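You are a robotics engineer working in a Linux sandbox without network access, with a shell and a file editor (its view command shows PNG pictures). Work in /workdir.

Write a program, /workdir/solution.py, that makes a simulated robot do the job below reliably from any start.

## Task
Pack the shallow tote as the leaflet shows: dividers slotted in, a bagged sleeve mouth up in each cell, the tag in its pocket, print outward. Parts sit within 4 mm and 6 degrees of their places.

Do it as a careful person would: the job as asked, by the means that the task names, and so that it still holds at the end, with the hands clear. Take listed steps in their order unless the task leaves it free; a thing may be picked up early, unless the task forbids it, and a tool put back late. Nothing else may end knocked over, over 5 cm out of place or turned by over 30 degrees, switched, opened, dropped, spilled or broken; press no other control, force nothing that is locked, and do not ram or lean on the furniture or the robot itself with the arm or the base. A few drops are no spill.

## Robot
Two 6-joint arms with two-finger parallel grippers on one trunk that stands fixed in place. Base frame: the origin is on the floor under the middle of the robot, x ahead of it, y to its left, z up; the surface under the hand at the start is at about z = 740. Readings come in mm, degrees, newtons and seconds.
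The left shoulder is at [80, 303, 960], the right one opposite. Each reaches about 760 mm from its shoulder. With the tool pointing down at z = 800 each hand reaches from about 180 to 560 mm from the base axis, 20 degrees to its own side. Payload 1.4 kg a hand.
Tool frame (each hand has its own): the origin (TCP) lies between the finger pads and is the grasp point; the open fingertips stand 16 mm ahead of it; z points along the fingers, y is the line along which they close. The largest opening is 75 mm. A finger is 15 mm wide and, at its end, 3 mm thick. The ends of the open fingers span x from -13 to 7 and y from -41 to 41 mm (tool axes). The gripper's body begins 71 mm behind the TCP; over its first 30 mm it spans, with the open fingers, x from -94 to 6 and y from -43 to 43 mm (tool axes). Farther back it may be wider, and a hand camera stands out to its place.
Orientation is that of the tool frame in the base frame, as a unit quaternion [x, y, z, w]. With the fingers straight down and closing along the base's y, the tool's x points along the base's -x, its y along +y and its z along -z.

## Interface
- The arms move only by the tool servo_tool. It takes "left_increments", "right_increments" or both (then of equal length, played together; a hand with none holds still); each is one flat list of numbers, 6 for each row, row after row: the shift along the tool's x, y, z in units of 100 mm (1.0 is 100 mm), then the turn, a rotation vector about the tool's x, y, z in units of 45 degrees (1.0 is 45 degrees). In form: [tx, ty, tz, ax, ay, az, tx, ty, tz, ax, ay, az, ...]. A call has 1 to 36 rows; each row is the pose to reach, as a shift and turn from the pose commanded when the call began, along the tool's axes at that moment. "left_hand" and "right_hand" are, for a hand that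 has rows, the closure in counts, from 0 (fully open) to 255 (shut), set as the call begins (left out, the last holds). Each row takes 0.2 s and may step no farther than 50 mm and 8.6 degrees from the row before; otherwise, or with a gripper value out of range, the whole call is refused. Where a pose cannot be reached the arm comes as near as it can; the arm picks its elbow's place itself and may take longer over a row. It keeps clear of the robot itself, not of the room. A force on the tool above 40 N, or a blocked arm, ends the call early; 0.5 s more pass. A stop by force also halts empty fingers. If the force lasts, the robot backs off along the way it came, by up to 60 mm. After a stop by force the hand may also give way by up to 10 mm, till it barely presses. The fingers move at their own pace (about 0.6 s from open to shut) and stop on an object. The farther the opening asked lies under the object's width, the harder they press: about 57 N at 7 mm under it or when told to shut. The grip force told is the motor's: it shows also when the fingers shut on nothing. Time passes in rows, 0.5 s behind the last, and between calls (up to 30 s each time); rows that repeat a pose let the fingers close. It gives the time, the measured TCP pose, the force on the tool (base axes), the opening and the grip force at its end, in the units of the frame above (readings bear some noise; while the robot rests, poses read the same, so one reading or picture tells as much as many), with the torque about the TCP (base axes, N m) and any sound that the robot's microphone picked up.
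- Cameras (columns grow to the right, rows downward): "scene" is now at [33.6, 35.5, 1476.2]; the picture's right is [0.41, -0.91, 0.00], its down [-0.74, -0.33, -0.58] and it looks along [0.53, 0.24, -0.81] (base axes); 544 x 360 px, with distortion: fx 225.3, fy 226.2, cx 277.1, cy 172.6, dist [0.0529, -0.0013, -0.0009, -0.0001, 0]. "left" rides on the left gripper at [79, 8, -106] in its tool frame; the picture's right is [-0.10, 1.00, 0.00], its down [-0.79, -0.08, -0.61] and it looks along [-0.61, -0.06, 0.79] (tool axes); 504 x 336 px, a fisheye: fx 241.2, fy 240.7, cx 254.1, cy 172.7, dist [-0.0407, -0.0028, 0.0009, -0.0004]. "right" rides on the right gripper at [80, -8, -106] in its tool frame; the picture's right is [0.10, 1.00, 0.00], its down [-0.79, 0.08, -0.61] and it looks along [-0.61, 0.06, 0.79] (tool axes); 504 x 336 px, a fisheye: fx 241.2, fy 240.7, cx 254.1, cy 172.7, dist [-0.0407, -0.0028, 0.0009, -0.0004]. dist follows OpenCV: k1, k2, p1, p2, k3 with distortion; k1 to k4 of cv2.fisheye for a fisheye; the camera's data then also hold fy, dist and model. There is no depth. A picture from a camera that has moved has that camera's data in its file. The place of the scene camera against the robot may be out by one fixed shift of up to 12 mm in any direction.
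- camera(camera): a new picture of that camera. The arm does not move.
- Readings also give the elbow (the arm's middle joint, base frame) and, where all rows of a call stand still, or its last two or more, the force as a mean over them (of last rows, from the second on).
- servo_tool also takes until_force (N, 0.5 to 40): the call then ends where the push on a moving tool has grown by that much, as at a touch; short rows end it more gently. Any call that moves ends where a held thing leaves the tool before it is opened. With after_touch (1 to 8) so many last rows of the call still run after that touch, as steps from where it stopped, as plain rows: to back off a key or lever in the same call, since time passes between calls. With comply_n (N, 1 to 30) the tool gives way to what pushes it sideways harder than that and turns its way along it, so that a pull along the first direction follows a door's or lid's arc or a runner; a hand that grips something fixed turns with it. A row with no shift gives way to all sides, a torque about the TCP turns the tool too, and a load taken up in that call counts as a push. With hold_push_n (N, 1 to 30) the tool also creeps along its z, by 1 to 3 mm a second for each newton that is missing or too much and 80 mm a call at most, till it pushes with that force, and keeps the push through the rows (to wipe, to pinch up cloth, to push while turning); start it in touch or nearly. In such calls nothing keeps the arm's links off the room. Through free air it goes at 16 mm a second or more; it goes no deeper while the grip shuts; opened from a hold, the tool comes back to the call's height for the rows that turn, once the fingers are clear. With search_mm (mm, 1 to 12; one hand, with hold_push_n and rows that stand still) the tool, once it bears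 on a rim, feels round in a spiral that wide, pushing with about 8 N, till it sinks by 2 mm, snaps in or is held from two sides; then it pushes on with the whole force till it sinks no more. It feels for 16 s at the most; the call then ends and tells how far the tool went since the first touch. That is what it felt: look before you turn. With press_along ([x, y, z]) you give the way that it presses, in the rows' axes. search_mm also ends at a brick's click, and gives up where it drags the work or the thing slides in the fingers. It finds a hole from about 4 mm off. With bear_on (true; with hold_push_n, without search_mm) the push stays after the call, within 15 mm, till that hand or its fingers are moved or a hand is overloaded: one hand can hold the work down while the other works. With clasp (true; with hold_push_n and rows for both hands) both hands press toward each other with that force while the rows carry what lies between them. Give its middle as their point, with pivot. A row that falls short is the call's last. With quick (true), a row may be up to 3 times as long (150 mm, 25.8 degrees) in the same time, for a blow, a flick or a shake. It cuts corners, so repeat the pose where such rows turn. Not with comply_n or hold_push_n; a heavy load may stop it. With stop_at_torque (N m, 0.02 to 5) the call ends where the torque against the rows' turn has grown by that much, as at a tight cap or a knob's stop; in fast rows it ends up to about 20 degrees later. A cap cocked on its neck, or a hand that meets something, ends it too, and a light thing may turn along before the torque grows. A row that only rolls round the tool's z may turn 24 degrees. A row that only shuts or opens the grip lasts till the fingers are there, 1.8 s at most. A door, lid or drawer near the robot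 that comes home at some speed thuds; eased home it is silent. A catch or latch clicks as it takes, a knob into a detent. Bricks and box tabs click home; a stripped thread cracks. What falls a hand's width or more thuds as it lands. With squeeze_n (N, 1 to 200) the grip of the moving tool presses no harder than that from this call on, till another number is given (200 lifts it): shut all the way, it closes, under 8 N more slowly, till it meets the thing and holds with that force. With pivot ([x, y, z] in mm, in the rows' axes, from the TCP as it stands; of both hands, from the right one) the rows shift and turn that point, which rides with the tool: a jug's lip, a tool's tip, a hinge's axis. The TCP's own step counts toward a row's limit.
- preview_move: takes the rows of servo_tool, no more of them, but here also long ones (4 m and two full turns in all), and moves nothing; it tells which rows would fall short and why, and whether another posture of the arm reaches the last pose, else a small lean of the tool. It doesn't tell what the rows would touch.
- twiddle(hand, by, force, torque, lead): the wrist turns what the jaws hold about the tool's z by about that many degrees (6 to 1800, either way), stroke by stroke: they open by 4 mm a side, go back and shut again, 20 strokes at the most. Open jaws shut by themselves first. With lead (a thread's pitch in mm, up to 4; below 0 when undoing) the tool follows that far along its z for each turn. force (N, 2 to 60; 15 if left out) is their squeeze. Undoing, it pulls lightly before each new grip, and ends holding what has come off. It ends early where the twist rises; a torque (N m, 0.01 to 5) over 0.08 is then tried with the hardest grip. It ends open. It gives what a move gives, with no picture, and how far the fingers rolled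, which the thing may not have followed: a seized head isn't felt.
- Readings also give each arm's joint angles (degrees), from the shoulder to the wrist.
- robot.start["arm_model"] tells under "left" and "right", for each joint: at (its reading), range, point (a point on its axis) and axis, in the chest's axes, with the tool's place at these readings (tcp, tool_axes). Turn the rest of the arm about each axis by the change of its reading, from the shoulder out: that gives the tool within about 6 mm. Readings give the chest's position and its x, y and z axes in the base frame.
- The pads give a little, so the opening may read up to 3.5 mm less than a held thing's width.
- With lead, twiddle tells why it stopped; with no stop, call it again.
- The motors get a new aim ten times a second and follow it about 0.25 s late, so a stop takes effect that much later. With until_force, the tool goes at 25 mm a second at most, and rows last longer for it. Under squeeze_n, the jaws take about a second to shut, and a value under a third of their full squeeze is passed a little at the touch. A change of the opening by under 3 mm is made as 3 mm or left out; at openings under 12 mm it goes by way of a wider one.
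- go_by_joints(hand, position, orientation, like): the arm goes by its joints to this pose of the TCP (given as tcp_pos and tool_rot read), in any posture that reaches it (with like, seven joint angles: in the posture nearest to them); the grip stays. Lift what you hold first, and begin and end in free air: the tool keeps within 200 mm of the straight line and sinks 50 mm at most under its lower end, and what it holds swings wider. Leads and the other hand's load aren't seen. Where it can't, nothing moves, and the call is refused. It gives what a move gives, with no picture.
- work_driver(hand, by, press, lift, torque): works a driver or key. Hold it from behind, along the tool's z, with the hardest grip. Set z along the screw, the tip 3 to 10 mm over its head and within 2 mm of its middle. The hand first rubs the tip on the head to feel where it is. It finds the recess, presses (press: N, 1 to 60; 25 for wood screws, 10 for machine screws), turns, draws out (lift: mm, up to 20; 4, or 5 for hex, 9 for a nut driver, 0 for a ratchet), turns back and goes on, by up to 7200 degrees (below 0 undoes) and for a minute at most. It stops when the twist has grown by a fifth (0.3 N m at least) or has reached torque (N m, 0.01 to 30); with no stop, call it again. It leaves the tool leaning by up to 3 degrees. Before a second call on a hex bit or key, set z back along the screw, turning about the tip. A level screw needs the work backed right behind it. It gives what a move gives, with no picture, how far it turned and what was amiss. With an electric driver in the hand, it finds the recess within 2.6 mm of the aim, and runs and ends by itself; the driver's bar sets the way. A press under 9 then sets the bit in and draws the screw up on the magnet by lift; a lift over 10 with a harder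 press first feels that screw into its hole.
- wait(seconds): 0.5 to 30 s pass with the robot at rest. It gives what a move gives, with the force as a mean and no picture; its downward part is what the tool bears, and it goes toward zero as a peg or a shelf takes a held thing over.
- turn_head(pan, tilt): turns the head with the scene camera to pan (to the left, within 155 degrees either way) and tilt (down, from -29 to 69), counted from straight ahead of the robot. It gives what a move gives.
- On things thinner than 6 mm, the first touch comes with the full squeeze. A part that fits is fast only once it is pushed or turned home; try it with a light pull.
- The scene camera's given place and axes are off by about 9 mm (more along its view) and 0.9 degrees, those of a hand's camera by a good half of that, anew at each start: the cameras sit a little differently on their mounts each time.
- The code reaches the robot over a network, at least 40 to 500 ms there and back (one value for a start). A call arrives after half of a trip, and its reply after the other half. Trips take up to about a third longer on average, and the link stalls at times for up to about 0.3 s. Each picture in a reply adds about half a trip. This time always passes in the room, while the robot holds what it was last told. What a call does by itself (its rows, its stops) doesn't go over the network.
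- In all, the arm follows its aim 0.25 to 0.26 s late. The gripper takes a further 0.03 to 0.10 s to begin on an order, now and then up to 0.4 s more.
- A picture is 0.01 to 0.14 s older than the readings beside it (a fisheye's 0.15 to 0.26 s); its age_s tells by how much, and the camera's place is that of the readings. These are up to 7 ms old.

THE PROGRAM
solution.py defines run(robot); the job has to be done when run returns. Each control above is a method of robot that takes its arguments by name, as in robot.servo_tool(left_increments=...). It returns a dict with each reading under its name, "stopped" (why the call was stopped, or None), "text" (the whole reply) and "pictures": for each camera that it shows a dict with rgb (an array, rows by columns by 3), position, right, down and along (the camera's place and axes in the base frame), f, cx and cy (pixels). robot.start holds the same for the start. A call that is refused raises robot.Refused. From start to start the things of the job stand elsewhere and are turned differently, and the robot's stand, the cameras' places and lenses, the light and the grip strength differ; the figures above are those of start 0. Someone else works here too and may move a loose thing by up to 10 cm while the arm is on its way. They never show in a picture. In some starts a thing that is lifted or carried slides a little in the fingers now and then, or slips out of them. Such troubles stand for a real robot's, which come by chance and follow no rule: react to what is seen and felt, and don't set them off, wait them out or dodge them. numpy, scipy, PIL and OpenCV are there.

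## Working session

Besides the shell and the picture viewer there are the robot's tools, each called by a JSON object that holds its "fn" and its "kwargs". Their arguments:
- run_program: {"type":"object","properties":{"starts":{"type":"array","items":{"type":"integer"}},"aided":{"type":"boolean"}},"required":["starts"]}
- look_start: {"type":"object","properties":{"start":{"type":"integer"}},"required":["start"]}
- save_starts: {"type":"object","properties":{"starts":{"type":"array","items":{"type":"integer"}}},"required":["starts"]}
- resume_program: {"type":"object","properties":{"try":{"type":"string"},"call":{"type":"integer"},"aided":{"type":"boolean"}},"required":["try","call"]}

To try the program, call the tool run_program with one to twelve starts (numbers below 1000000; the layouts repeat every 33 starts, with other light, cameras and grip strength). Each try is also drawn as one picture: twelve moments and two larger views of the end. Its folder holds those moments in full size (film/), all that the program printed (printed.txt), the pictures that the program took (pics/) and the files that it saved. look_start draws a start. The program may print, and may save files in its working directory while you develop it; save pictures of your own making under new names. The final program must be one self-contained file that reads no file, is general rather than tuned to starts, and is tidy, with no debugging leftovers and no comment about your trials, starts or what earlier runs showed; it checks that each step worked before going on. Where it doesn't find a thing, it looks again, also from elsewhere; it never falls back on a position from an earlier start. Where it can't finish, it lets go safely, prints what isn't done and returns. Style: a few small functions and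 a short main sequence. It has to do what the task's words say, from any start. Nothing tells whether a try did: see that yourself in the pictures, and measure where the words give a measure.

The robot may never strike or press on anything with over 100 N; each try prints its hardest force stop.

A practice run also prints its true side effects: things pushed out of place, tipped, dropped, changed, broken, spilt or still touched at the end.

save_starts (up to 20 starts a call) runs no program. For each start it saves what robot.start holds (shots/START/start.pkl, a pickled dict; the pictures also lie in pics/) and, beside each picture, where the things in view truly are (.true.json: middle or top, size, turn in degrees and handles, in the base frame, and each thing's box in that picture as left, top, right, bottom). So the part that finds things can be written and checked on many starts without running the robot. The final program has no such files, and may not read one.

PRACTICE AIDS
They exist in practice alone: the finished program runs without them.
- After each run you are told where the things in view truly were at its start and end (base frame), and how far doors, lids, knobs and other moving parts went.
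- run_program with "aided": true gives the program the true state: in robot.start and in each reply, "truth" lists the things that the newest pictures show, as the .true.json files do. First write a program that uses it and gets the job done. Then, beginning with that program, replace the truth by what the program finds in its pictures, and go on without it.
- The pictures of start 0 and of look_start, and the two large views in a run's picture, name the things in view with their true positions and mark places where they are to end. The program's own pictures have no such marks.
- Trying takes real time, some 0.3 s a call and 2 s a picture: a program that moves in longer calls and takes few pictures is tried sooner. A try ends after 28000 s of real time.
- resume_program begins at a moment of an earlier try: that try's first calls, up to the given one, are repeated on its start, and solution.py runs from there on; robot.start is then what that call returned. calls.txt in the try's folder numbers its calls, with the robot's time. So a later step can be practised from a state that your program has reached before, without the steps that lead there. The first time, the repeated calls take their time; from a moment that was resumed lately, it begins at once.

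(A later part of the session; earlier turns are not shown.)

```bash
cd /workdir; cat src/h_plan.py src/i_job.py
```

```text
# ---------------------------------------------------------------- choosing how to take and to place a part

Way = namedtuple('Way', 'hand grasp seat merit')
Pick = namedtuple('Pick', 'hand grasp opening least_gap sleeve pose merit')
ENOUGH_ROOM, AMPLE_ROOM = 12., 24.
FLAT_OPENING, WALL_OPENING, SLEEVE_OPENINGS = 24., 32., (70., 63., 57.)
YAWS = np.arange(0., 360., 15.)


def loose_grip(part):
    """An opening that just frees a part."""
    return part.size[Y] + 10.


def room_over(hand, tools, height=70.):
    """The room to reach a pose and to rise from it."""
    return np.minimum(room(hand, tools), room(hand, shift(z=height) @ tools))


def flat_source(bench, part):
    """The thing in which a flat part waits, and its pose there."""
    return ('stand', part.clip) if bench.stray is None or part is not bench.todo[0].part else ('tote', bench.stray)


def ways(bench, ahead=0):
    """The ways to do a coming step that keep the gripper clear of things, wherever the tote may stand."""
    part, seat = bench.todo[ahead]
    holding = bench.holder and ahead == 0
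    seats, options = seat @ turn(Z, part.turns), np.array([bench.grasp]) if holding else part.grasps
    gaps = clearance(seats[:, None] @ options, loose_grip(part), tote_blocks(np.eye(4), bench.placed + bench.todo[:ahead]))
    found = []
    for hand in [bench.holder] if holding else HANDS:
        usable, merits = gaps > min(1.5, gaps.max() - 1.), 5. * np.minimum(gaps, 8.)
        if part is not SLEEVE and not holding:
            source, pose = flat_source(bench, part)
            picks = bench.belief.pose(source) @ pose @ options
            reach = room_over(hand, picks, 45.)
            usable &= (reach > ENOUGH_ROOM) & (clearance(picks, FLAT_OPENING, bench.stand_blocks(part)) > 2.)
            merits += np.minimum(reach, 40.)
        found += [Way(hand, options[j], seats[i], merits[i, j]) for i, j in np.argwhere(usable)]
    return found


def ranked_ways(bench):
    """The ways to do the next step with the tote where it is, the best first."""
    rated = [(room_over(way.hand, bench.tote @ way.seat @ way.grasp), way) for way in ways(bench)]
    rated.sort(key=lambda pair: -min(pair[0], 50.) - pair[1].merit)
    usable = [way for reach, way in rated if reach > (0. if bench.holder else ENOUGH_ROOM)]
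    if not usable:
        raise Trouble(f"the {bench.todo[0].part.name}'s seat is out of reach")
    return usable


def sleeve_pick(bench, hand, grasp, sleeve):
    """How best to reach a sleeve with this grasp, or None. In a cell, the fingers may brush the walls if they must."""
    poses = sleeve @ turn(Z, YAWS)
    reach = room_over(hand, poses @ grasp, 60.)
    poses, reach = poses[reach > ENOUGH_ROOM], reach[reach > ENOUGH_ROOM]
    choices = [(opening, 2.5) for opening in SLEEVE_OPENINGS] + [(min(SLEEVE_OPENINGS), -4.)] * (bench.stray is not None)
    for opening, least_gap in choices if len(poses) else ():
        tools, blocks = poses @ grasp, bench.blocks(without=sleeve)
        gap, roll = clearance(tools, opening, blocks), abs(inverse(hand, tools)[0][:, -1])
        unseen = hidden(blocks, sleeve[:3, 3], apply(shift(z=40.) @ tools, [HAND_CAMERA])[:, 0])
        merit = np.minimum(reach, 40.) + 3. * np.minimum(gap, 15.) - .1 * roll - 25. * unseen + opening - 70. - 100. * abs(tools[:, Z, Y])
        merit -= 60. * sum(norm(untwist(inv(fumble) @ tools) * np.repeat([.4, 1.], 3), axis=1) < 14. for fumble in bench.fumbles)
        merit[gap < least_gap] = -np.inf
        if merit.max() > -np.inf:
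            return Pick(hand, grasp, opening, least_gap, sleeve, poses[merit.argmax()], merit.max())


def next_sleeves(bench):
    """The sleeve that is astray in the tote, or else those on the table, the farthest from the sleeves' hand first."""
    base = arm_base(bench.sleeves_hand)
    return [bench.tote @ bench.stray] if bench.stray is not None else sorted(bench.loose, key=lambda pose: -norm(pose[:3, 3] - base))


def cell_ways(bench):
    """One way into the next cell for each hand and grasp that has any."""
    return list({(way.hand, way.grasp.tobytes()): way for way in ranked_ways(bench)}.values())


def direct_pick(bench):
    """A pick that ends in the next cell, or None."""
    options = cell_ways(bench)
    for least_merit in (55., -np.inf):
        for sleeve in filter(is_upright, next_sleeves(bench)):
            picks = [sleeve_pick(bench, way.hand, way.grasp, sleeve) for way in options]
            picks = [pick for pick in picks if pick and pick.merit > least_merit]
            if picks:
                return max(picks, key=lambda pick: pick.merit)


def laid_down(pick):
    """Whether the grasp leans too far for the sleeve to be stood upright with it."""
    return pick.grasp[Z, Z] > -.6


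def table_picks(bench, sleeve):
    """The ways to take a sleeve that is only to be set down elsewhere on the table, the best first."""
    picks = [sleeve_pick(bench, hand, grasp, sleeve) for hand in HANDS for grasp in (TABLE_GRASPS if is_upright(sleeve) else FALLEN_GRASPS)]
    return sorted(filter(None, picks), key=lambda pick: (laid_down(pick), 60. * pick.grasp[Z, Z] - pick.merit))


def hemmed_in(bench):
    """The sleeves that stand close by the tote, if one is to be taken from the table next and the gripper can get at none."""
    wanted = bench.todo[0].part is SLEEVE and not bench.holder and bench.stray is None
    if not wanted or any(table_picks(bench, sleeve) for sleeve in bench.loose):
        return []
    return [sleeve[:2, 3] for sleeve in bench.loose if gap_to(bench.tote, TOTE_HALF, sleeve[None, :2, 3])[0] < 130.]


def within_grasp(way, spots):
    """Whether an upright sleeve at each of these spots is within easy reach for a way's hand and grasp."""
    headings = angle_of(*(spots - arm_base(way.hand)[:2]).T)
    return room_over(way.hand, tipped_sleeve(spots.T, headings, 0.) @ way.grasp, 60.) > AMPLE_ROOM


def parking_place(bench, pick, totes, onward=()):
    """How to set a picked sleeve down clear of the tote in all these poses, within reach for one of the onward ways; or None.

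    Where the grasp does not let it stand upright, it is laid on its side for a second grasp.
    """
    spots = grid(*map(np.arange, bench.bounds[0] + 55., bench.bounds[1] - [20., 55.], (15., 15.)))
    awkward = np.maximum(abs(norm(spots - arm_base(bench.sleeves_hand)[:2], axis=1) - 380.) - 120., 0.)
    others = np.array([pose[:2, 3] for pose in bench.loose if pose is not pick.sleeve] + bench.missed + [[0., 0.]])
    free = np.minimum(norm(spots[:, None] - others, axis=-1).min(1) - 30., np.minimum(
        gap_to(totes, TOTE_HALF, spots).min(0), gap_to(bench.belief.pose('stand'), STAND_HALF, spots)))
    way_there, tilt = norm(spots - pick.pose[:2, 3], axis=1), 90. * laid_down(pick)
    merit = 8. * np.minimum(free, 80.) - 10. * awkward - way_there
    usable = np.any([within_grasp(way, spots) for way in onward], 0) if onward else awkward < 70.
    usable &= (free > 45.) & (way_there > 40. * is_upright(pick.sleeve))
    for spot in spots[usable][np.argsort(-merit[usable])]:
        for heading in angle_of(*spot - arm_base(pick.hand)[:2]) + np.array([90., -90.] if tilt else [0.]):
            if place := sleeve_pick(bench, pick.hand, pick.grasp, tipped_sleeve(spot, heading, tilt)):
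                return place


def plan_parking(bench, sleeves, totes, onward=()):
    """A pick of one of these sleeves and a place for it: if it can be, one that suits the onward ways."""
    for sleeve in sleeves:
        picks = table_picks(bench, sleeve)
        for ways_on in (onward, ()) if onward and is_upright(sleeve) else [()]:
            for pick in picks:
                if place := parking_place(bench, pick, totes, ways_on):
                    return pick, place
    bench.missed += [sleeve[:2, 3] for sleeve in sleeves]
    raise Trouble('no sleeve can be moved to a better place')


# ---------------------------------------------------------------- choosing where to drag the tote

Drag = namedtuple('Drag', 'hand grip totes whole_path')
NEVER = 1e4
WALL_GRIPS = np.vstack([shift(x, y, 52.) @ turn(Z, 90. * (abs(x) > 140.)) @ grasps([0.], 0., (0., 12., 24.)) for x, y in np.vstack([
    grid([-104., 104.], [-94., 94.]), grid([-34.5, 34.5], [94.]), grid([-144., 144.], [-44., 44.])])])


def gap_to(poses, half, spots):
    """Level distances of spots from a rectangle in each of these poses."""
    beyond = abs(apply(inv(poses), np.c_[spots[:, :2], np.zeros(len(spots))])[..., :2]) - half
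    return norm(np.maximum(beyond, 0.), axis=-1) + np.minimum(beyond.max(-1), 0.)


def standing_room(bench, totes):
    """How far the tote is from the table's front and right edge, from its back and left edge, and from the stand."""
    corners = apply(totes, outline(TOTE_HALF))[..., :2]
    stand = gap_to(totes, TOTE_HALF, apply(bench.belief.pose('stand'), outline(STAND_HALF, 12))).min(-1, keepdims=True)
    return np.concatenate([corners.min(-2) - bench.bounds[0], bench.bounds[1] + [8., 0.] - corners.max(-2), stand - 22.], -1)


def in_reach(bench, ahead, totes, margin):
    """Whether a coming step can be done with the tote in each of these poses."""
    choosing_sleeve = bench.todo[ahead].part is SLEEVE and not (bench.holder and ahead == 0)
    reached = np.zeros(len(totes), bool)
    for way in ways(bench, ahead):
        if not choosing_sleeve or way.hand == bench.sleeves_hand:
            reached[~reached] = room_over(way.hand, totes[~reached] @ (way.seat @ way.grasp)) > margin
    return reached


def sleeves_in_the_way(bench, totes):
    """For each pose of the tote, which of the loose sleeves it comes too near."""
    spots = np.array(bench.loose).reshape(-1, 4, 4)[:, :2, 3]
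    return gap_to(totes, TOTE_HALF, spots) < np.minimum(gap_to(bench.tote, TOTE_HALF, spots) - 2., SLEEVE_RADIUS + 22.)


def best_drag(bench, path):
    """The hand and the grip on a wall that take the tote farthest along a path."""
    free_hands = [hand for hand in HANDS if hand != bench.holder]
    tools = path[:, None] @ WALL_GRIPS
    usable = (clearance(tools[0], WALL_OPENING, bench.blocks()) > 2.5) & (clearance(tools, WALL_OPENING, bench.stand_blocks()) > 2.5)
    reach = np.minimum.accumulate([room_over(hand, tools, 50.) * usable for hand in free_hands], axis=1)
    length = (reach > ENOUGH_ROOM).sum(1)
    merit = 100. * length + np.clip(reach[:, -1], 0., 40.) + np.minimum(clearance(tools[0], WALL_OPENING, bench.blocks()), 10.)
    hand, grip = np.unravel_index(merit.argmax(), merit.shape)
    return Drag(free_hands[hand], WALL_GRIPS[grip], path[:length[hand, grip]], path)


def tote_ways(bench):
    """The poses that the tote can be dragged to, the effort for each, and the pose from which each is reached."""
    cells = grid(np.arange(-16, 17), np.arange(-20, 21), np.arange(-25, 26))
    totes = on_table(bench.belief['tote'] + cells * [15., 15., 7.5])
    overhang = np.clip(bench.bounds[0, X] - DECK_HIGH[X], 25., 45.)
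    passable = (standing_room(bench, totes) > np.minimum(standing_room(bench, bench.tote) - 2., [-overhang, 0., 0., 0., 0.])).all(1)
    cells, totes = cells[passable], totes[passable]
    tolls = [25. if table_picks(bench, sleeve) and not bench.holder else NEVER for sleeve in bench.loose]
    toll = sleeves_in_the_way(bench, totes) @ np.array(tolls)
    a, b = cKDTree(cells).query_pairs(1.8, output_type='ndarray').T
    links = coo_matrix((17. * norm(cells[a] - cells[b], axis=1) + np.maximum(toll[a], toll[b]), (a, b)), (len(cells),) * 2)
    return totes, *dijkstra(links, False, norm(cells, axis=1).argmin(), True)


def plan_drag(bench):
    """A drag toward the place where the most of the next steps can be done for the least work."""
    totes, effort, previous = tote_ways(bench)
    worth, alive = np.zeros(len(totes)), (effort > 0.) & (effort < NEVER) & (standing_room(bench, totes) > 0.).all(1)
    if spots := hemmed_in(bench):
        gaps, present = (gap_to(poses, TOTE_HALF, np.array(spots)) for poses in (totes, bench.tote))
        alive &= (gaps > np.maximum(present + 30., 90.)).any(1)
    for ahead in range(len(bench.todo)):
        alive[alive] = in_reach(bench, ahead, totes[alive], AMPLE_ROOM)
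        worth += 60. * alive
    goals = np.flatnonzero(worth)
    for goal in goals[np.argsort((effort - worth - 200. * alive)[goals])][:60]:
        path = [goal]
        while previous[path[0]] >= 0:
            path.insert(0, previous[path[0]])
        drag = best_drag(bench, totes[path])
        if len(drag.totes) > min(len(path) - 1, 3):
            return drag
    raise Trouble('the tote cannot be brought within reach')


# ---------------------------------------------------------------- watching a part

STANDING_SLEEVE, SEATED_SLEEVE = [8., 8., 1.5, .5, .5, .01], [3., 3., .5, .2, .2, .01]
SEATED_FLAT = [1.5, 1., 2., 1., 1., .5]
MOSTLY_SIDEWAYS = np.array([.8, .8, .25, .8, .8, .8])


def watch(bench, cameras, lenient=True):
    """Sees the tote and then the part with each of these cameras, of which the last has the best view. Tells if it did."""
    shots = [bench.look(camera) for camera in cameras]
    bench.find('tote', shots)
    if bench.holder:
        bench.belief.loosen('part', SLIDE)
    return any([bench.see(shot, 'part', lenient and shot is shots[-1]) for shot in shots[::-1]])


def misplacement(bench, pose):
    """How far the two ends of the part lie from where they would in this pose in the tote, along its axes."""
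    ends = np.outer([-.5, .5], [0. if bench.tracked is SLEEVE else bench.tracked.size[X], 0., 0.])
    return abs(apply(inv(bench.tote @ pose) @ bench.part, ends) - ends).max(0)


def settle(bench, pose, tolerance, lift=0.):
    """Brings the held part to this pose in the tote, coming down anew by lift, until the hand's camera sees it there."""
    for slack in np.linspace(1., 2., 7):
        bench.find('tote', [bench.look(bench.holder)])
        if (misplacement(bench, pose) / slack < tolerance).all():
            break
        bench.carry([shift(z=lift) @ pose, pose] if lift else [pose], learn=MOSTLY_SIDEWAYS if lift else .5)


def check_seated(bench, seat, cameras):
    """Makes sure that the part that was let go sits in its seat."""
    part = bench.tracked
    bench.track(part, 'tote', seat, SEATED_SLEEVE if part is SLEEVE else SEATED_FLAT)
    if not watch(bench, cameras):
        raise Trouble(f'the {part.name} is not seen in its seat')
    bench.busy, miss = False, misplacement(bench, seat)
    if norm(miss) > 2.8 if part is SLEEVE else (miss > [6., 3.5, 4.]).any():
        bench.stray = inv(bench.tote) @ bench.part
        raise Trouble(f'the {part.name} is not in the middle of its seat')


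# ---------------------------------------------------------------- the dividers and the tag

def take_flat(bench, hand, part, grasp):
    arm, (source, pose) = bench.arms[hand], flat_source(bench, part)
    arm.set_opening(FLAT_OPENING)
    bench.travel(hand, shift(z=45.) @ bench.belief.pose(source) @ pose @ grasp)
    bench.find(source, [bench.look(hand)])
    standing = bench.belief.pose(source) @ pose
    arm.move([shift(z=28.) @ standing @ grasp])
    arm.reach(standing @ grasp, 2.5)
    bench.close_on(hand, part, standing, grasp)
    bench.in_stand = [other for other in bench.in_stand if other is not part]
    arm.rise(40.)


def slot_in(bench, seat):
    """Sets one end of the divider against its wall, lowers the other end and slides the divider home."""
    length, _, height = bench.tracked.size
    end = np.sign(bench.grasp[X, 3])
    corner = shift(end * length / 2, 0., -height)

    def entering(along, above_floor, rise):
        return seat @ corner @ shift(end * along, 0., above_floor) @ turn(Y, end * np.degrees(rise / length)) @ inv(corner)

    above_rim, below_rim = RIM - FLOOR + 5., RIM - FLOOR - 5.
    bench.carry([entering(-6., above_rim, 16.)])
    settle(bench, entering(-6., above_rim, 16.), [2.5, 2., 3.])
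    bench.carry([entering(-6., below_rim, 16.), entering(4., below_rim, 16.), entering(4., below_rim, 0.)], 4., learn=0.)
    settle(bench, entering(0., below_rim, 0.), [10., 1.6, 10.])
    bench.carry([entering(1., below_rim - 12., 0.), entering(0., -4., 0.)], 5., learn=0.)


def slide_into_pocket(bench, seat):
    """Sets the tag's foot against the tote's rim and slides it down the wall."""
    bench.carry([shift(0., -6., RIM - 5.) @ seat])
    settle(bench, shift(0., -6., RIM - 5.) @ seat, [1.5, 2., 3.])
    bench.carry([shift(0., -6., RIM - 14.) @ seat, shift(0., 2.5, RIM - 14.) @ seat, shift(0., 2., RIM - 26.) @ seat], 4., learn=0.)
    bench.carry([shift(z=-4.) @ seat], 5., learn=0.)


def insert_flat(bench, seat):
    """Puts the held divider or tag in its seat, with the other cameras looking on, and lets go of it there."""
    hand, part, over_seat = bench.holder, bench.tracked, shift(z=RIM + 16.) @ seat
    bench.travel(hand, bench.tote @ over_seat @ bench.grasp)
    bench.find('tote', [bench.look(hand)])
    helped = look_across(bench, OTHER[hand], bench.tote @ shift(z=15.) @ seat, [bench.tote @ seat @ bench.grasp])
    cameras = [hand, 'scene'] + [OTHER[hand]] * helped
    for aside in (0., -3., 3.):
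        watch(bench, cameras)
        if part is TAG:
            slide_into_pocket(bench, seat @ shift(aside))
        else:
            slot_in(bench, seat)
        watch(bench, cameras)
        if (misplacement(bench, seat) < [8., 4.5, 8.]).all():
            bench.release(55.)
            return check_seated(bench, seat, cameras[::2] if helped else cameras)
        bench.carry([shift(z=30.) @ inv(bench.tote) @ bench.part, over_seat], learn=0.)
        bench.belief.loosen('part', 2. * SLIDE, keep=.5)
    raise Trouble(f'the {part.name} does not go into its seat')


def place_flat(bench):
    if not bench.holder:
        way = ranked_ways(bench)[0]
        take_flat(bench, way.hand, bench.todo[0].part, way.grasp)
    insert_flat(bench, ranked_ways(bench)[0].seat)


# ---------------------------------------------------------------- the sleeves

def seek_round(bench, shot):
    """Looks for an upright sleeve on the free table round the place where it should be. Tells if it is found."""
    guess = bench.match(shot, bench.part, 42.)[1]
    if gap_to(bench.tote, TOTE_HALF, guess[None, :3, 3])[0] < 10. or any(norm((guess - other)[:2, 3]) < 40. for other in bench.loose):
        return False
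    bench.track(SLEEVE, None, guess, STANDING_SLEEVE)
    return bench.see(shot, 'part')


def sight_sleeve(bench, shot, pick, widely=False):
    """The pose to pick a sleeve at, as seen in a picture from near by."""
    if is_upright(pick.pose):
        seen = bench.see(shot, 'part') or widely and seek_round(bench, shot)
        standing = shift(*(bench.part - pick.pose)[:3, 3]) @ pick.pose
    else:
        score, standing = bench.match(shot, pick.pose)
        seen = score > LEAST_MATCH
    bench.known = bench.loose + ([standing] if seen else [])
    if not seen:
        bench.missed.append(pick.pose[:2, 3])
        bench.busy, bench.stray = bench.stray is not None, None
        raise Trouble('a sleeve is not where it was')
    if bench.stray is not None:
        bench.stray = inv(bench.tote) @ standing
    if clearance(standing @ pick.grasp, pick.opening, bench.blocks()) < pick.least_gap - 1.5:
        raise Trouble('there is no room for the fingers round a sleeve')
    if room(pick.hand, standing @ pick.grasp) < 0.:
        raise Trouble('a sleeve has to be reached in another way')
    return standing


def take_sleeve(bench, pick):
    arm = bench.arms[pick.hand]
    arm.set_opening(pick.opening)
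    bench.travel(pick.hand, shift(z=60.) @ pick.pose @ pick.grasp)
    shot = bench.look(pick.hand)
    if gap_to(bench.tote, TOTE_HALF, pick.pose[None, :3, 3])[0] < 90.:
        bench.see(shot, 'tote', lenient=False)
    bench.loose = [pose for pose in bench.loose if pose is not pick.sleeve]
    bench.track(SLEEVE, None, pick.pose, STANDING_SLEEVE)
    standing = sight_sleeve(bench, shot, pick, widely=True)
    for _ in range(3):
        arm.reach(shift(z=22.) @ standing @ pick.grasp, 5.)
        if is_upright(standing) and not hidden(bench.blocks(), apply(arm.tool, HAND_CAMERA), apply(standing, outline([15., 15.]))).all():
            standing = sight_sleeve(bench, bench.look(pick.hand), pick)
        if norm((standing @ pick.grasp - arm.tool)[:2, 3]) < 9.:
            break
    bench.known = list(bench.loose)
    try:
        arm.reach(standing @ pick.grasp, 2.5)
        bench.close_on(pick.hand, SLEEVE, standing, pick.grasp)
    except Trouble:
        bench.fumbles.append(standing @ pick.grasp)
        raise


def park_sleeve(bench, sleeves, totes, onward=()):
    """Moves one of these sleeves to a free place within easy reach. One that has fallen over is turned toward upright."""
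    pick, place = plan_parking(bench, sleeves, totes, onward)
    take_sleeve(bench, pick)
    set_down(bench, place)
    if not is_upright(pick.sleeve):
        inspect(bench, place.sleeve)


def set_down(bench, place):
    hand, standing, bench.errand = bench.holder, place.pose @ bench.grasp, place
    bench.travel(hand, shift(z=30.) @ standing)
    bench.arms[hand].move([shift(z=4.) @ standing, shift(z=-3.) @ standing], learn=0.)
    bench.release(45.)
    bench.loose.append(place.sleeve)
    bench.haunts.append(place.sleeve[:2, 3])
    bench.busy = False


def set_in_cell(bench, seat):
    """Sets the held sleeve on the middle of its cell's floor and lets go of it there."""
    hand, on_floor = bench.holder, shift(z=-1.) @ seat
    bench.travel(hand, bench.tote @ shift(z=RIM + 8.) @ seat @ bench.grasp)
    watch(bench, [hand])
    bench.carry([shift(z=RIM - 8.) @ seat, shift(z=7.) @ seat], learn=.8)
    watch(bench, [hand], lenient=False)
    bench.carry([shift(z=9.) @ seat, on_floor], learn=.8)
    settle(bench, on_floor, [1.1, 1.1, 2.4], lift=10.)
    bench.release(55.)
    check_seated(bench, seat, [hand])


def fetch_sleeve(bench):
    """Takes a sleeve for the next cell, first moving it to a better place or standing it up if need be."""
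    for _ in range(4):
        if pick := direct_pick(bench):
            return take_sleeve(bench, pick)
        park_sleeve(bench, next_sleeves(bench), bench.tote[None], cell_ways(bench))
    raise Trouble('no sleeve is within reach')


def place_sleeve(bench):
    if not bench.holder:
        fetch_sleeve(bench)
    set_in_cell(bench, ranked_ways(bench)[0].seat)


def check_sleeves(bench, tolerance):
    """Looks at the sleeves in the tote from above, and makes one that has shifted the next step."""
    steps = [step for step in bench.placed if step.part is SLEEVE]
    for x in sorted({step.seat[X, 3] for step in steps}):
        shot = look_down_on(bench, apply(bench.tote, [x, 0., FLOOR + SLEEVE_HEIGHT]))
        for step in (step for step in steps if step.seat[X, 3] == x):
            bench.placed = [other for other in bench.placed if other is not step]
            bench.track(SLEEVE, 'tote', step.seat, SEATED_SLEEVE)
            if bench.see(shot, 'part') and norm(misplacement(bench, step.seat)) > tolerance:
                bench.stray = inv(bench.tote) @ bench.part
                return bench.todo.insert(0, step)
            bench.placed.append(step)


# ---------------------------------------------------------------- the tote

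def drag_tote(bench, drag):
    arm = bench.arms[drag.hand]
    arm.set_opening(WALL_OPENING)
    bench.travel(drag.hand, shift(z=50.) @ bench.tote @ drag.grip)
    bench.find('tote', [bench.look(drag.hand)])
    arm.move([shift(z=30.) @ bench.tote @ drag.grip])
    arm.reach(bench.tote @ drag.grip, 3.5)
    arm.grip("tote's rim", 12.)
    try:
        arm.move(drag.totes[1:] @ drag.grip, 16., learn=0.)
    finally:
        tote = arm.tool @ inv(drag.grip)
        bench.belief.reset('tote', [*tote[:2, 3], angle_of(*tote[:2, X])], [4., 4., 2.])
        arm.set_opening(WALL_OPENING)
    arm.rise(50.)
    bench.find('tote', [bench.look(drag.hand)])


def bring_within_reach(bench):
    """Drags the tote, after clearing its way, until the next step can be done."""
    for count in range(10):
        if in_reach(bench, 0, bench.tote[None], ENOUGH_ROOM)[0] and not hemmed_in(bench):
            return
        if count == 0 and bench.placed:
            survey(bench)
        drag = plan_drag(bench)
        in_the_way = [sleeve for sleeve, hit in zip(bench.loose, sleeves_in_the_way(bench, drag.whole_path).any(0)) if hit]
        if in_the_way:
            park_sleeve(bench, in_the_way, drag.whole_path)
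        else:
            drag_tote(bench, drag)
    raise Trouble('the tote cannot be brought within reach')


# ---------------------------------------------------------------- the job

def recover(bench):
    """Looks at the whole table afresh and for a part that has gone missing. A sleeve that was being moved is set down."""
    if bench.holder and not bench.arms[bench.holder].gripping:
        bench.belief.track(None, bench.part, [1.] * 6)
        bench.haunts.append(bench.part[:2, 3])
        bench.holder = None
    survey(bench)
    if bench.holder and bench.errand:
        bench.missed.append(bench.errand.pose[:2, 3])
        set_down(bench, parking_place(bench, bench.errand, bench.tote[None]) or bench.errand)
    if bench.busy and not bench.holder:
        find_stray(bench)
        bench.busy = False
        survey(bench)
    for sleeve in bench.loose if bench.tracked is SLEEVE and not bench.holder else ():
        if known_sleeve(bench, middle_of(sleeve)) is None:
            inspect(bench, sleeve)


def next_step(bench):
    """Puts the next part in its place. The sleeves are checked before and after the tag goes in."""
    if bench.todo:
        bring_within_reach(bench)
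    if not bench.holder and all(step.part is TAG for step in bench.todo):
        check_sleeves(bench, 2.7 if bench.todo else 3.6)
    if bench.todo:
        bring_within_reach(bench)
        (place_sleeve if bench.todo[0].part is SLEEVE else place_flat)(bench)
        bench.placed.append(bench.todo.pop(0))
        return True


def persist(bench, action):
    """Does something, starting over from what is seen whenever it goes wrong."""
    bench.unseen.clear()
    for attempt in range(12):
        try:
            for hand in HANDS:
                bench.belief.loosen((hand, 'offset'), [.25 * min(attempt, 6)] * 6)
            if attempt:
                recover(bench)
            return action(bench)
        except (Trouble, ValueError) as trouble:
            print(f'Setback: {trouble}.')
    raise Trouble('there were too many setbacks in one step')


def let_go(bench):
    """Sets what a hand still holds down where it was taken, opens the hand, and takes both arms away."""
    if bench.holder:
        arm = bench.arms[bench.holder]
        with suppress(Trouble):
            bench.travel(arm.hand, shift(z=50.) @ bench.taken_at)
            arm.move([shift(z=5.) @ bench.taken_at], learn=0.)
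        with suppress(Trouble):
            lowered = shift(z=TABLE + bench.tracked.size[Z] - bench.part[Z, 3]) @ arm.aim
            arm.servo(straight(arm.aim, lowered, SLOW), until_force=10.)
        with suppress(Trouble):
            bench.release(60.)
    for _ in range(3):
        with suppress(Trouble):
            return bench.rest()


def run(robot):
    bench = Bench(robot)
    calibrate(bench)
    try:
        persist(bench, survey)
        for _ in range(len(STEPS) + 10):
            if not persist(bench, next_step):
                break
    except Trouble as trouble:
        print(f'Stopped: {trouble}.')
    let_go(bench)
    if bench.todo:
        print('Not in place:', ', '.join(step.part.name for step in bench.todo))
```

```bash
cd /workdir; cat src/g_survey.py src/f_bench.py
```

```text
# ---------------------------------------------------------------- looking round

HEAD_POSES = ((8., 56.), (24., 52.), (-10., 52.))
FARTHEST_PICK = 680.
LEAST_MATCH, LEAST_MEAN_MATCH = .22, .29


def calibrate(bench):
    """Finds how each hand's camera sits, from the fingers in its picture."""
    for hand, arm in bench.arms.items():
        bench.belief.observe(Shot(hand, bench.robot.start['pictures'][hand]), hand, finger_model(arm.opening))


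def look_across(bench, hand, pose, keep_clear_of=(), angles=(30., 40., 50.), distances=(300., 360., 420., 480.)):
    """Takes a hand's camera to where it sees a frame's origin from near by and about along its y. Tells if it could."""
    heading, angle, distance = grid(np.arange(0., 360., 10.), angles, distances).T
    sight = downward(heading, angle)[:, :3, Z]
    eyes = pose[:3, 3] - distance[:, None] * sight
    tools = shift(*eyes.T) @ downward(heading, angle - 18.) @ shift(*-bench.belief.mount[hand][:3, 3])
    others = np.array([bench.arms[OTHER[hand]].tool, *keep_clear_of])
    usable = (room(hand, tools) > 15.) & (norm(eyes[:, :2], axis=1) > 200.) & (eyes[:, X] > 100.)
    usable &= arms_gap(hand, tools[:, None], others).min(1) > 30.
    for index in np.argsort(-(abs(sight @ pose[:3, Y]) + .2) / distance):
        if usable[index] and arms_gap(hand, route(hand, bench.arms[hand].tool, tools[index]), others[0]).min() > 25.:
            bench.travel(hand, tools[index])
            return True
    return False


def look_down_on(bench, point):
    """A picture of a point in the tote, taken from above by the nearer hand."""
    hand = nearer_hand(point)
    bench.travel(OTHER[hand], rest_pose(OTHER[hand]))
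    if not look_across(bench, hand, shift(*point) @ turn(X, 90.), (), (10., 20., 30., 40.), (235., 270., 320., 400.)):
        raise Trouble('the tote is too far off to look into')
    shot = bench.look(hand)
    bench.find('tote', [shot])
    return shot


def best_guess(bench, shot, name, model, guesses, sigma=(12., 12., 3.)):
    """Takes the guess at a thing's place from which the most of its outline is found. Tells if it held."""
    def trial(guess):
        belief = copy.deepcopy(bench.belief)
        belief.reset(name, guess, sigma)
        return belief

    def found(guess):
        fit = trial(guess).fit(shot, name, model)
        return fit.found * fit.even_share

    best = trial(max(guesses, key=found)) if len(guesses) else None
    if best and best.observe(shot, name, model._replace(least_share=.8 * model.least_share), 1.):
        bench.belief.mean, bench.belief.cov = best.mean, best.cov
        return True
    return False


def find_tote(bench, shot):
    """Finds the tote afresh. Of its two turns, the one nearer to its last is taken."""
    guesses = tote_guesses(shot, bench.belief.camera(shot))
    flips = [180. * (abs(wrap(guess[2] - bench.belief['tote'][2])) > 90.) for guess in guesses]
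    return best_guess(bench, shot, 'tote', TOTE_MODEL, [guess + [0., 0., flip] for guess, flip in zip(guesses, flips)])


def find_stand(bench, shot):
    """Finds the stand by the yellow divider or, once that is out, round its last place."""
    search = partial(best_guess, bench, shot, 'stand', stand_model(bench.in_stand))
    if any(part is LONG for part in bench.in_stand):
        return search(stand_guesses(shot, bench.belief.camera(shot)))
    steps, last = np.arange(-105., 106., 30.), bench.belief['stand']
    return search([last]) or search(last + grid(steps, steps, [-10., 0., 10.])) or not bench.in_stand


def find_pocket(bench, overview):
    """Turns the tote's frame so that the pocket is toward -y, looking along the long walls until that is plain."""
    evidence = pocket_evidence(overview, bench.belief.relative(overview, 'tote')[0])
    views = [(hand, bench.tote @ shift(0., y, 25.) @ turn(Z, 90.)) for hand in HANDS for y in (-140., 140.)]
    for hand, wall in sorted(views, key=lambda view: norm(view[1][:3, 3] - arm_base(view[0]))):
        if look_across(bench, hand, wall):
            shot = bench.look(hand)
            if bench.see(shot, 'tote'):
                evidence += pocket_evidence(shot, bench.belief.relative(shot, 'tote')[0])
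                if abs(evidence) > 4.5:
                    break
    if abs(evidence) < 1.:
        raise Trouble("the tote's pocket was not seen")
    if evidence < 0:
        bench.belief.mean[bench.belief.index['tote']] += [0., 0., 180.]


def open_table(bench, shot):
    """The clear part of a picture, less the tote and the stand."""
    stand = apply(bench.belief.pose('stand'), box_points([*-STAND_HALF - 5., 0.], [*STAND_HALF + 5., 48.]))
    tote = apply(bench.tote, box_points([*-TOTE_HALF, 0.], [*TOTE_HALF, RIM]))
    return shot.without([apply(inv(bench.belief.camera(shot)), points) for points in (stand, tote)])


def outline(half, count=2):
    """Points round a level rectangle."""
    steps = np.linspace(-1., 1., count)
    return np.vstack([grid(steps, [-1., 1.], [0.]), grid([-1., 1.], steps, [0.])]) * [*half, 0.]


def find_bounds(bench, shot):
    """Finds the corners of the free part of the table."""
    edge = partial(table_edge, shot, bench.belief.camera(shot))
    tote = apply(bench.tote, outline(TOTE_HALF))
    things = np.vstack([tote, apply(bench.belief.pose('stand'), outline(STAND_HALF))])
    low, high = things.min(0), things.max(0)
    front = edge(X, -1., low[X], (-350., 450.), low[X])
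    leaflet = leaflet_edges(shot, bench.belief.camera(shot), open_table(bench, shot), bench.belief['tote'])
    back = max(*tote[:, X], min(leaflet, default=[0.])[X] - 25.)
    depth = front + 30., front + 400.
    right, left = edge(Y, -1., low[Y] - 60., depth, low[Y] - 450.), edge(Y, 1., high[Y] + 60., depth, high[Y] + 450.)
    bench.bounds = np.array([[front, right], [back, left]])


def known_sleeve(bench, spot):
    return next((pose for pose in bench.known if norm(spot[:2] - middle_of(pose)[:2]) < 25.), None)


def find_sleeves(bench, shot):
    """Lists the likeliest spots of the sleeves on the table. One that seems just out of reach is sought at its edge."""
    def likelihood(spot):
        familiar = any(norm(spot[:2] - haunt) < 130. for haunt in bench.haunts)
        listed = any(norm(spot[:2] - pose[:2, 3]) < 30. for pose in bench.loose)
        on_leaflet = any(spot[X] > x - 8. and low - 15. < spot[Y] < high + 15. for x, low, high in leaflet)
        misses = sum(norm(spot[:2] - missed) < 30. for missed in bench.missed)
        return spot[2] * (1. + 2. * familiar + listed) / (1. + misses + 5. * on_leaflet)

    def standing(spot):
        pose = known_sleeve(bench, spot)
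        pose = upright_sleeve(spot) if pose is None else pose
        reach = pose[:2, 3] - arm_base(nearer_hand(spot))[:2]
        return shift(*unit(reach) * min(FARTHEST_PICK - norm(reach), 0.)) @ pose

    (front, right), (_, left) = bench.bounds
    view = shot, bench.belief.camera(shot), open_table(bench, shot), bench.belief['tote']
    leaflet = leaflet_edges(*view)
    spots = [spot for spot in sleeve_spots(*view) if spot[X] > front and right + 10. < spot[Y] < left - 10.
             and norm(spot[:2] - arm_base(nearer_hand(spot))[:2]) < FARTHEST_PICK + 50.]
    off_table = bench.tracked is SLEEVE and (bench.holder is not None or bench.stray is not None)
    count = sum(step.part is SLEEVE for step in bench.todo) - off_table
    bench.loose = [standing(spot) for spot in sorted(spots, key=likelihood, reverse=True)[:count]]
    bench.haunts = bench.haunts or [pose[:2, 3] for pose in bench.loose]


def inspect(bench, sleeve):
    """Looks at a loose sleeve from several sides, to learn whether it is there and how it rests.

    A sleeve that is upside down also shows most lines of an upright one, so upright has to win by a margin.
    """
    bench.loose = [pose for pose in bench.loose if pose is not sleeve]
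    spot, views = middle_of(sleeve), []
    hand, poses = nearer_hand(spot), resting_poses(spot)
    bench.travel(OTHER[hand], rest_pose(OTHER[hand]))
    for heading in (0., 60., 120.):
        if look_across(bench, hand, shift(*spot) @ turn(Z, heading), (), (25., 35., 45.), (225., 270., 320.)):
            shot = bench.look(hand)
            views.append([bench.match(shot, pose) for pose in poses])
    if not views:
        return bench.loose.append(sleeve)
    scores = np.mean([[score for score, _ in view] for view in views], 0)
    best = (scores + .01 * poses[:, :3, Z] @ sleeve[:3, Z] - .03 * poses[:, Z, Z]).argmax()
    if scores[best] < LEAST_MEAN_MATCH:
        return bench.missed.append(spot[:2])
    bench.loose.append(np.median([view[best][1] for view in views], 0))
    bench.known.append(bench.loose[-1])


def find_stray(bench):
    """Looks whether the part that has gone from a hand stands in the tote."""
    part, lost = bench.tracked, bench.part
    if gap_to(bench.tote, TOTE_HALF, lost[None, :3, 3])[0] < 60.:
        shot = look_down_on(bench, np.r_[lost[:2, 3], TABLE + SLEEVE_HEIGHT])
        seats = [step.seat @ shift(y=y) for step in bench.todo if step.part is part for y in (0., -12., 12.)]
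        bench.track(part, 'tote', np.eye(4), [1.] * 6)
        if best_guess(bench, shot, 'part', part.models[0], untwist(np.array(seats)), [6., 6., 2., 2., 2., .5]):
            bench.stray = inv(bench.tote) @ bench.part


def survey(bench):
    """Finds the things on the table with the head's camera, turning it if they are not found."""
    bench.rest()
    for pan, tilt in HEAD_POSES:
        bench.robot.turn_head(pan=pan, tilt=tilt)
        shot = bench.look('scene')
        if find_tote(bench, shot) and find_stand(bench, shot):
            if bench.bounds is None:
                bench.sleeves_hand = 'left' if bench.belief['stand'][Y] < bench.belief['tote'][Y] else 'right'
                find_pocket(bench, shot)
                find_bounds(bench, shot)
            return find_sleeves(bench, shot)
    raise Trouble('the tote and the stand were not both found')


# ---------------------------------------------------------------- room to move

Block = namedtuple('Block', 'pose half rounding')
ARM_RADII = np.array([65., 60., 60., 60., 65., 65., 40., 50.])


def block(pose, low, high, rounding=0.):
    low, high = np.array(low, float), np.array(high, float)
    return Block(pose @ shift(*(low + high) / 2), (high - low) / 2, rounding)


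FIXTURES = [block(np.eye(4), DECK_LOW, DECK_HIGH), block(np.eye(4), [0., -2000., 0.], [2000., 2000., TABLE - 1.])]


def part_block(part, pose):
    x, y, height = part.size * [.5, .5, 1.]
    return block(pose, [-x, -y, -height], [x, y, 0.], y)


def tote_blocks(tote, steps):
    """The tote's walls and pocket, and the parts of these steps in their seats."""
    corners = ([TOTE_INSIDE[X], -TOTE_WALL[Y], 0.], [-TOTE_WALL[X], TOTE_INSIDE[Y], 0.])
    walls = [block(tote @ turn(Z, flip), corner, [*TOTE_WALL, RIM]) for flip in (0., 180.) for corner in corners]
    return walls + [block(tote, [-45., -109., 0.], [45., -97., 51.])] + [part_block(part, tote @ seat) for part, seat in steps]


def gripper_balls(opening):
    """Centres and radii of balls that fill the fingers, the gripper's body and its camera."""
    z = np.array([14.5, 8., 1., -6., -14., -23., -33., -44., -55.])
    radius = np.interp(-z, [-14., 2., 14., 30., 55.], [1.2, 2.6, 3.7, 7., 12.])
    back = np.interp(-z, [-13., 5., 20., 70.], [-4.7, -19.9, -29.3, -65.])
    fingers = [np.c_[x, side * (opening / 2 + radius), z, radius] for x in np.linspace(7. - radius, back + radius, 4) for side in (1, -1)]
    sliders = grid([-86., -62.], np.outer([-1., 1.], opening / 2 + np.array([6., 23.])).ravel(), [-66.], [11.])
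    body = grid([-72., -44., -16.], [-22., 22.], [-92.], [22.])
    camera = [[35., 0., -118., 18.], [79., -10., -110., 20.], [79., 10., -110., 20.]]
    return np.vstack(fingers + [sliders, [-85., 0., -76., 11.], body, camera])


def clearance(tools, opening, blocks):
    """The gripper's distance from the nearest block, for each tool pose."""
    balls = gripper_balls(opening)
    nearest = np.full(tools.shape[:-2], np.inf)
    for pose, half, rounding in blocks:
        beyond = abs(apply(inv(pose) @ tools, balls[:, :3])) - half + [rounding, rounding, 0.]
        level = norm(np.maximum(beyond[..., :2], 0.), axis=-1) + np.minimum(beyond[..., :2].max(-1), 0.) - rounding
        gap = np.hypot(np.maximum(level, 0.), np.maximum(beyond[..., Z], 0.)) + np.minimum(np.maximum(level, beyond[..., Z]), 0.)
        nearest = np.minimum(nearest, (gap - balls[:, 3]).min(-1))
    return nearest


def hidden(blocks, eye, points):
    """Which of the points a block hides from the eye."""
    poses, halves = inv(np.array([b.pose for b in blocks])), np.array([b.half for b in blocks])[:, None] - .6
    start, end = apply(poses, [eye]), apply(poses, points)
    crossings = np.array([(side * halves - start) / (end - start + 1e-9) for side in (-1, 1)])
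    enter, leave = crossings.min(0).max(-1), crossings.max(0).min(-1)
    return ((enter < leave) & (enter < 1.) & (leave > 0.)).any(0)


def arm_balls(hand, tool):
    """Centres of the balls that cover an arm, from the elbow to the fingers."""
    _, elbow, wrist, flange, _ = arm_frames(hand, inverse(hand, tool)[0])
    links = np.stack([elbow, (elbow + wrist) / 2, wrist, flange], -3)[..., :3, 3]
    return np.concatenate([links, apply(tool, [[-45., 30., -85.], [-45., -30., -85.], [70., 0., -115.], [-10., 0., -25.]])], -2)


def arms_gap(hand, tools, other_tools):
    own, other = arm_balls(hand, tools), arm_balls(OTHER[hand], other_tools)
    return (norm(own[..., None, :] - other[..., None, :, :], axis=-1) - ARM_RADII[:, None] - ARM_RADII).min((-1, -2))


def arm_hulls(hand, tool, opening):
    """Point sets whose hulls cover an arm in another camera's picture."""
    cubes = [centre + box_points([-45.] * 3, [45.] * 3) for centre in arm_balls(hand, tool)[:4]]
    gripper = gripper_hulls(opening) + [box_points([-70., -35., -170.], [100., 35., -95.])]
    return [np.vstack(cubes[:3]), np.vstack(cubes[2:])] + [apply(tool, points) for points in gripper]


# ---------------------------------------------------------------- the robot at its table

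SLIDE = np.array([1.5, .1, 1.5, .1, 1., .1])


class Bench:
    """The robot, what it knows of the table before it, and how far the job has come."""

    def __init__(self, robot):
        self.robot, self.belief = robot, Belief(robot.start)
        self.arms = {hand: Arm(robot, self.belief, hand) for hand in HANDS}
        self.todo, self.placed = list(STEPS), []
        self.in_stand = [LONG, *CROSSES, TAG]
        self.loose = []                         # poses of the sleeves on the table
        self.known = []                         # the same, as they were when a sleeve was last handled
        self.haunts = []                        # spots where sleeves were first found, set down or lost
        self.missed = []                        # spots where no sleeve could be found, taken or set down
        self.fumbles = []                       # tool poses at which a sleeve could not be gripped
        self.unseen = Counter()                 # how often in this step the tote and the stand were not made out
        self.stray = None                       # pose in the tote of the next part, if it lies there out of its seat
        self.tracked = self.holder = None       # the part last seen, and the hand that holds it
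        self.taken_at = None                    # where the tool was when it gripped the held part
        self.errand = None                      # the place on the table that the held sleeve is bound for, if any
        self.bounds = None                      # the low and the high corner of the free part of the table
        self.sleeves_hand = None                # the hand on whose side the sleeves lie, across the tote from the stand
        self.busy = False                       # a part has been taken and not yet seen in its new place

    @property
    def tote(self):
        return self.belief.pose('tote')

    @property
    def part(self):
        return self.belief.pose('part')

    @property
    def grasp(self):
        """The holding tool's pose in the frame of what it holds."""
        return inv(self.part) @ self.arms[self.holder].tool

    def stand_blocks(self, without=None):
        stand = self.belief.pose('stand')
        return [block(stand, [*-STAND_HALF, 0.], [*STAND_HALF, STAND_TOP])] + [
            part_block(part, stand @ part.clip) for part in self.in_stand if part is not without]

    def blocks(self, without=None):
        sleeves = [part_block(SLEEVE, pose) for pose in self.loose if pose is not without]
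        return tote_blocks(self.tote, self.placed) + self.stand_blocks(without) + sleeves + FIXTURES

    def look(self, camera):
        """A new picture, with the robot's own arms masked."""
        shot, hulls = Shot(camera, self.robot.camera(camera=camera)['pictures'][camera]), []
        if camera in HANDS:
            self.belief.moved(camera, shot.told @ inv(self.belief.mount[camera]))
        for hand, arm in self.arms.items():
            own = [apply(arm.tool, points) for points in gripper_hulls(arm.opening)]
            hulls += own if hand == camera else arm_hulls(hand, arm.tool, arm.opening)
        shot.clear = shot.without([apply(inv(self.belief.camera(shot)), points) for points in hulls])
        return shot

    def track(self, part, anchor, pose, sigma):
        self.tracked = part
        self.belief.track(anchor, pose, sigma)

    def visible(self, name, model):
        """A thing's model, less the edges that something hides."""
        pose, blocks = self.belief.pose(name), self.blocks()
        if self.holder and name != 'part':
            blocks.append(part_block(self.tracked, self.part))

        def edges(eye):
            rows = model.edges(eye)
            return rows[~hidden(blocks, apply(pose, eye), apply(pose, rows[:, :3]))]

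        return model._replace(edges=edges)

    def see(self, shot, name, lenient=True):
        """Finds a thing about where it was. A hand's camera may also allow for a shift of it, or for play in the arm.

        Where it has twice failed to make out what the head's camera then found, the thing's upper edges are enough.
        """
        def observe(model, **options):
            return self.belief.observe(shot, name, self.visible(name, model), **options)

        lenient = lenient and shot.camera in HANDS
        if name == 'part':
            doubts = [(name, 5. * SLIDE if self.holder else [10., 10., 1., 1., 1., 0.])] * lenient
            return any(observe(model, doubts=doubts) or observe(model, evenness=0.) for model in self.tracked.models)
        doubts = [(name, [8., 8., 3.]), ((shot.camera, 'play'), [.5] * 6), ((shot.camera, 'offset'), [.4] * 6)] * lenient
        whole, top = (TOTE_MODEL, INNER_RIM_MODEL) if name == 'tote' else (stand_model(self.in_stand), stand_model(self.in_stand, False))
        seen = observe(whole, doubts=doubts)
        if shot.camera in HANDS and (name == 'tote' if seen else lenient and self.unseen[name] > 1):
            return observe(top, evenness=0.) or seen
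        return seen

    def match(self, shot, sleeve, reach=21.):
        """How well a picture shows a sleeve that rests like this near by, and its pose there."""
        camera = self.belief.camera(shot)
        return match_sleeve(shot, camera, sleeve, partial(hidden, self.blocks(), camera[:3, 3]), reach)

    def find(self, name, shots):
        """Sees the tote or the stand in one of these pictures at least."""
        self.belief.loosen(name, [.3, .3, .1])
        if not any([self.see(shot, name) for shot in shots]):
            self.unseen[name] += 1
            raise Trouble(f'the {name} is not where it was')

    def travel(self, hand, goal):
        """Goes to a pose over the things on the table, sending the other arm away if it is in the way."""
        arm, other = self.arms[hand], self.arms[OTHER[hand]]
        if norm(untwist(inv(goal) @ arm.tool)) < 15. and goal[Z, 3] > TRAVEL_HEIGHT:
            return
        height = TRAVEL_HEIGHT + (30. if self.holder == hand and self.tracked is TAG else 0.)
        poses = route(hand, arm.tool, goal, height)
        gap = arms_gap(hand, poses, other.tool).min()
        if gap < 60. and self.holder != other.hand:
            retreat = route(other.hand, other.tool, rest_pose(other.hand))
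            if arms_gap(other.hand, retreat, arm.tool).min() > gap:
                other.follow(retreat)
        arm.follow(poses)

    def rest(self):
        """Takes both arms out of the way. The one that was stopped last goes last."""
        for hand in sorted(HANDS, key=lambda hand: self.arms[hand].stopped_at):
            self.travel(hand, rest_pose(hand))

    def close_on(self, hand, part, pose, grasp):
        """Grips the part that stands at this pose, and follows it from then on."""
        arm = self.arms[hand]
        arm.grip(part.name, part.size[Y])
        off_centre = untwist(grasp @ inv(arm.tool) @ pose) * [1, 0, 1, 0, 1, 0]
        self.track(part, hand, inv(grasp) @ twist(off_centre), [2., .3, 2., .4, 1., .3])
        self.holder, self.taken_at, self.errand, self.stray, self.busy = hand, arm.tool, None, None, True

    def carry(self, poses, step=SLOW, learn=.5):
        """Takes the held part through these poses in the tote's frame."""
        self.arms[self.holder].move(self.tote @ np.array(poses) @ self.grasp, step, learn)

    def release(self, rise):
        arm, self.holder = self.arms[self.holder], None
        self.belief.track(None, self.part, [1.] * 6)
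        arm.set_opening(loose_grip(self.tracked))
        arm.rise(rise)
```

```bash
cd /workdir; grep -n "!!\|== \|inspect\|grip" runs/043_start149/log.txt | cut -c1-220 | sed -n 1,200p
```

```text
3:[0 t0] == survey step 0
13:[6 t17] == take_flat step 0
14:[7 t18] grip right 24.0 24.3
19:[12 t28] grip right 0.0 3.0
21:[13 t30] == insert_flat step 0
35:[20 t46] == slot_in step 0
57:[33 t60] grip right 14.0 14.1
59:[34 t62] == check_seated step 0
66:[36 t62] == take_flat step 1
67:[37 t63] grip right 24.0 23.9
73:[43 t78] grip right 0.0 3.0
75:[44 t80] == insert_flat step 1
89:[50 t90] == slot_in step 1
107:[59 t101] grip right 14.0 14.1
109:[60 t103] == check_seated step 1
116:[62 t103] == take_flat step 2
117:[63 t104] grip right 24.0 23.9
122:[68 t114] grip right 0.0 3.0
124:[69 t116] == insert_flat step 2
139:[76 t134] == slot_in step 2
160:[87 t146] grip right 14.0 14.1
162:[88 t148] == check_seated step 2
169:[90 t148] == take_flat step 3
170:[91 t150] grip right 24.0 23.9
175:[96 t160] grip right 0.0 3.0
177:[97 t162] == insert_flat step 3
192:[103 t168] == slot_in step 3
209:[112 t179] grip right 14.0 14.1
211:[113 t181] == check_seated step 3
219:[115 t181] == take_sleeve step 4
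220:[116 t182] grip left 70.0 69.9
226:[122 t194] grip left 0.0 46.7
227:[122 t194] == set_in_cell step 4
231:[124 t203] !! set_in_cell what the left hand held has slipped out
232:[124 t203] == recover step 4
233:[124 t203] == survey step 4
237:[127 t210] == find_stray step 4
238:[127 t210] == survey step 4
241:[129 t212] == inspect [612 314 755]
245:[135 t226] inspect 3 views: up 0.26 inv 0.21 lying 0.46 (rev 0.38) -> (array([598, 302, 764]), 90) truth [592.0, 314.0, 764.0] 90
246:[135 t226] == take_sleeve step 4
247:[136 t229] grip left 70.0 69.9
253:[142 t237] grip left 0.0 47.1
254:[142 t237] == set_in_cell step 4
266:[149 t248] grip left 58.0 58.1
268:[150 t251] == check_seated step 4
272:[151 t251] == take_sleeve step 5
273:[152 t252] grip left 70.0 69.9
279:[158 t264] grip left 0.0 46.7
280:[158 t264] == set_in_cell step 5
298:[169 t280] grip left 58.0 57.8
300:[170 t282] == check_seated step 5
304:[171 t282] == take_sleeve step 6
305:[172 t284] grip left 70.0 69.9
311:[178 t295] grip left 0.0 46.7
312:[178 t295] == set_in_cell step 6
315:[179 t296] !! set_in_cell what the left hand held has slipped out
316:[179 t296] == recover step 6
317:[179 t296] == survey step 6
321:[182 t302] == find_stray step 6
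322:[182 t302] == survey step 6
325:[184 t304] == inspect [394 300 755]
329:[190 t319] inspect 3 views: up 0.50 inv 0.36 lying 0.25 (rev 0.23) -> (array([392, 296, 755]), 0) truth [388.0, 306.0, 755.0] 0
330:[190 t319] == take_sleeve step 6
331:[191 t322] grip left 70.0 70.3
337:[197 t330] grip left 0.0 46.7
338:[197 t330] == set_in_cell step 6
350:[204 t340] grip left 58.0 57.8
352:[205 t343] == check_seated step 6
356:[206 t343] == take_sleeve step 7
357:[207 t344] grip left 70.0 69.9
363:[213 t356] grip left 0.0 47.1
364:[213 t356] == set_in_cell step 7
376:[220 t368] grip left 58.0 58.1
378:[221 t371] == check_seated step 7
382:[222 t371] == take_sleeve step 8
383:[223 t372] grip left 70.0 69.9
389:[229 t383] grip left 0.0 47.1
390:[229 t383] == set_in_cell step 8
402:[236 t396] grip left 58.0 58.1
404:[237 t398] == check_seated step 8
408:[238 t398] == take_sleeve step 9
409:[239 t400] grip right 70.0 70.3
418:[247 t422] grip right 0.0 46.7
419:[247 t422] == set_in_cell step 9
431:[254 t433] grip right 58.0 57.8
433:[255 t435] == check_seated step 9
437:[256 t435] == take_sleeve step 10
438:[257 t437] grip left 70.0 69.9
447:[265 t459] grip left 0.0 47.1
448:[265 t459] == set_down step 10
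451:[268 t466] grip left 58.0 58.1
453:[269 t468] == take_sleeve step 10
454:[270 t469] grip left 70.0 70.3
462:[276 t477] grip left 0.0 46.7
463:[276 t477] == set_in_cell step 10
475:[283 t488] grip left 58.0 57.8
477:[284 t490] == check_seated step 10
481:[285 t490] == take_sleeve step 11
482:[286 t492] grip left 70.0 69.9
486:[291 t501] grip left 0.0 0.0
487:[292 t502] grip left 69.9 70.3
488:[292 t502] !! take_sleeve the sleeve was not gripped
489:[292 t502] == recover step 11
490:[292 t502] == survey step 11
494:[296 t514] == inspect [396 626 755]
498:[302 t528] inspect 3 views: up 0.09 inv 0.08 lying 0.10 (rev 0.09) -> None truth [644.0, 303.0, 764.0] 90
499:[302 t528] == recover step 11
500:[302 t528] == survey step 11
504:[305 t534] == inspect [398 626 755]
508:[311 t548] inspect 3 views: up 0.09 inv 0.07 lying 0.10 (rev 0.09) -> None truth [644.0, 303.0, 764.0] 90
509:[311 t548] == recover step 11
510:[311 t548] == survey step 11
514:[314 t554] == inspect [398 626 755]
518:[320 t568] inspect 3 views: up 0.09 inv 0.07 lying 0.10 (rev 0.09) -> None truth [644.0, 303.0, 764.0] 90
519:[320 t568] == recover step 11
520:[320 t568] == survey step 11
524:[323 t574] == inspect [668 302 755]
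528:[329 t586] inspect 3 views: up 0.24 inv 0.19 lying 0.41 (rev 0.38) -> (array([648, 292, 764]), 90) truth [644.0, 303.0, 764.0] 90
529:[329 t586] == recover step 11
530:[329 t586] == survey step 11
534:[332 t595] == recover step 11
535:[332 t595] == survey step 11
538:[334 t597] == recover step 11
539:[334 t597] == survey step 11
542:[336 t599] == inspect [740 319 755]
543:[336 t599] inspect: no views
544:[336 t599] == take_sleeve step 11
545:[337 t600] grip left 70.0 70.3
552:[339 t608] !! take_sleeve a sleeve is not where it was
553:[339 t608] == recover step 11
554:[339 t608] == survey step 11
558:[342 t616] == inspect [670 300 755]
562:[348 t629] inspect 3 views: up 0.20 inv 0.18 lying 0.38 (rev 0.35) -> (array([650, 290, 764]), 90) truth [647.0, 303.0, 764.0] 90
563:[348 t629] == recover step 11
564:[348 t629] == survey step 11
568:[351 t638] == recover step 11
569:[351 t638] == survey step 11
572:[353 t639] == recover step 11
573:[353 t639] == survey step 11
```

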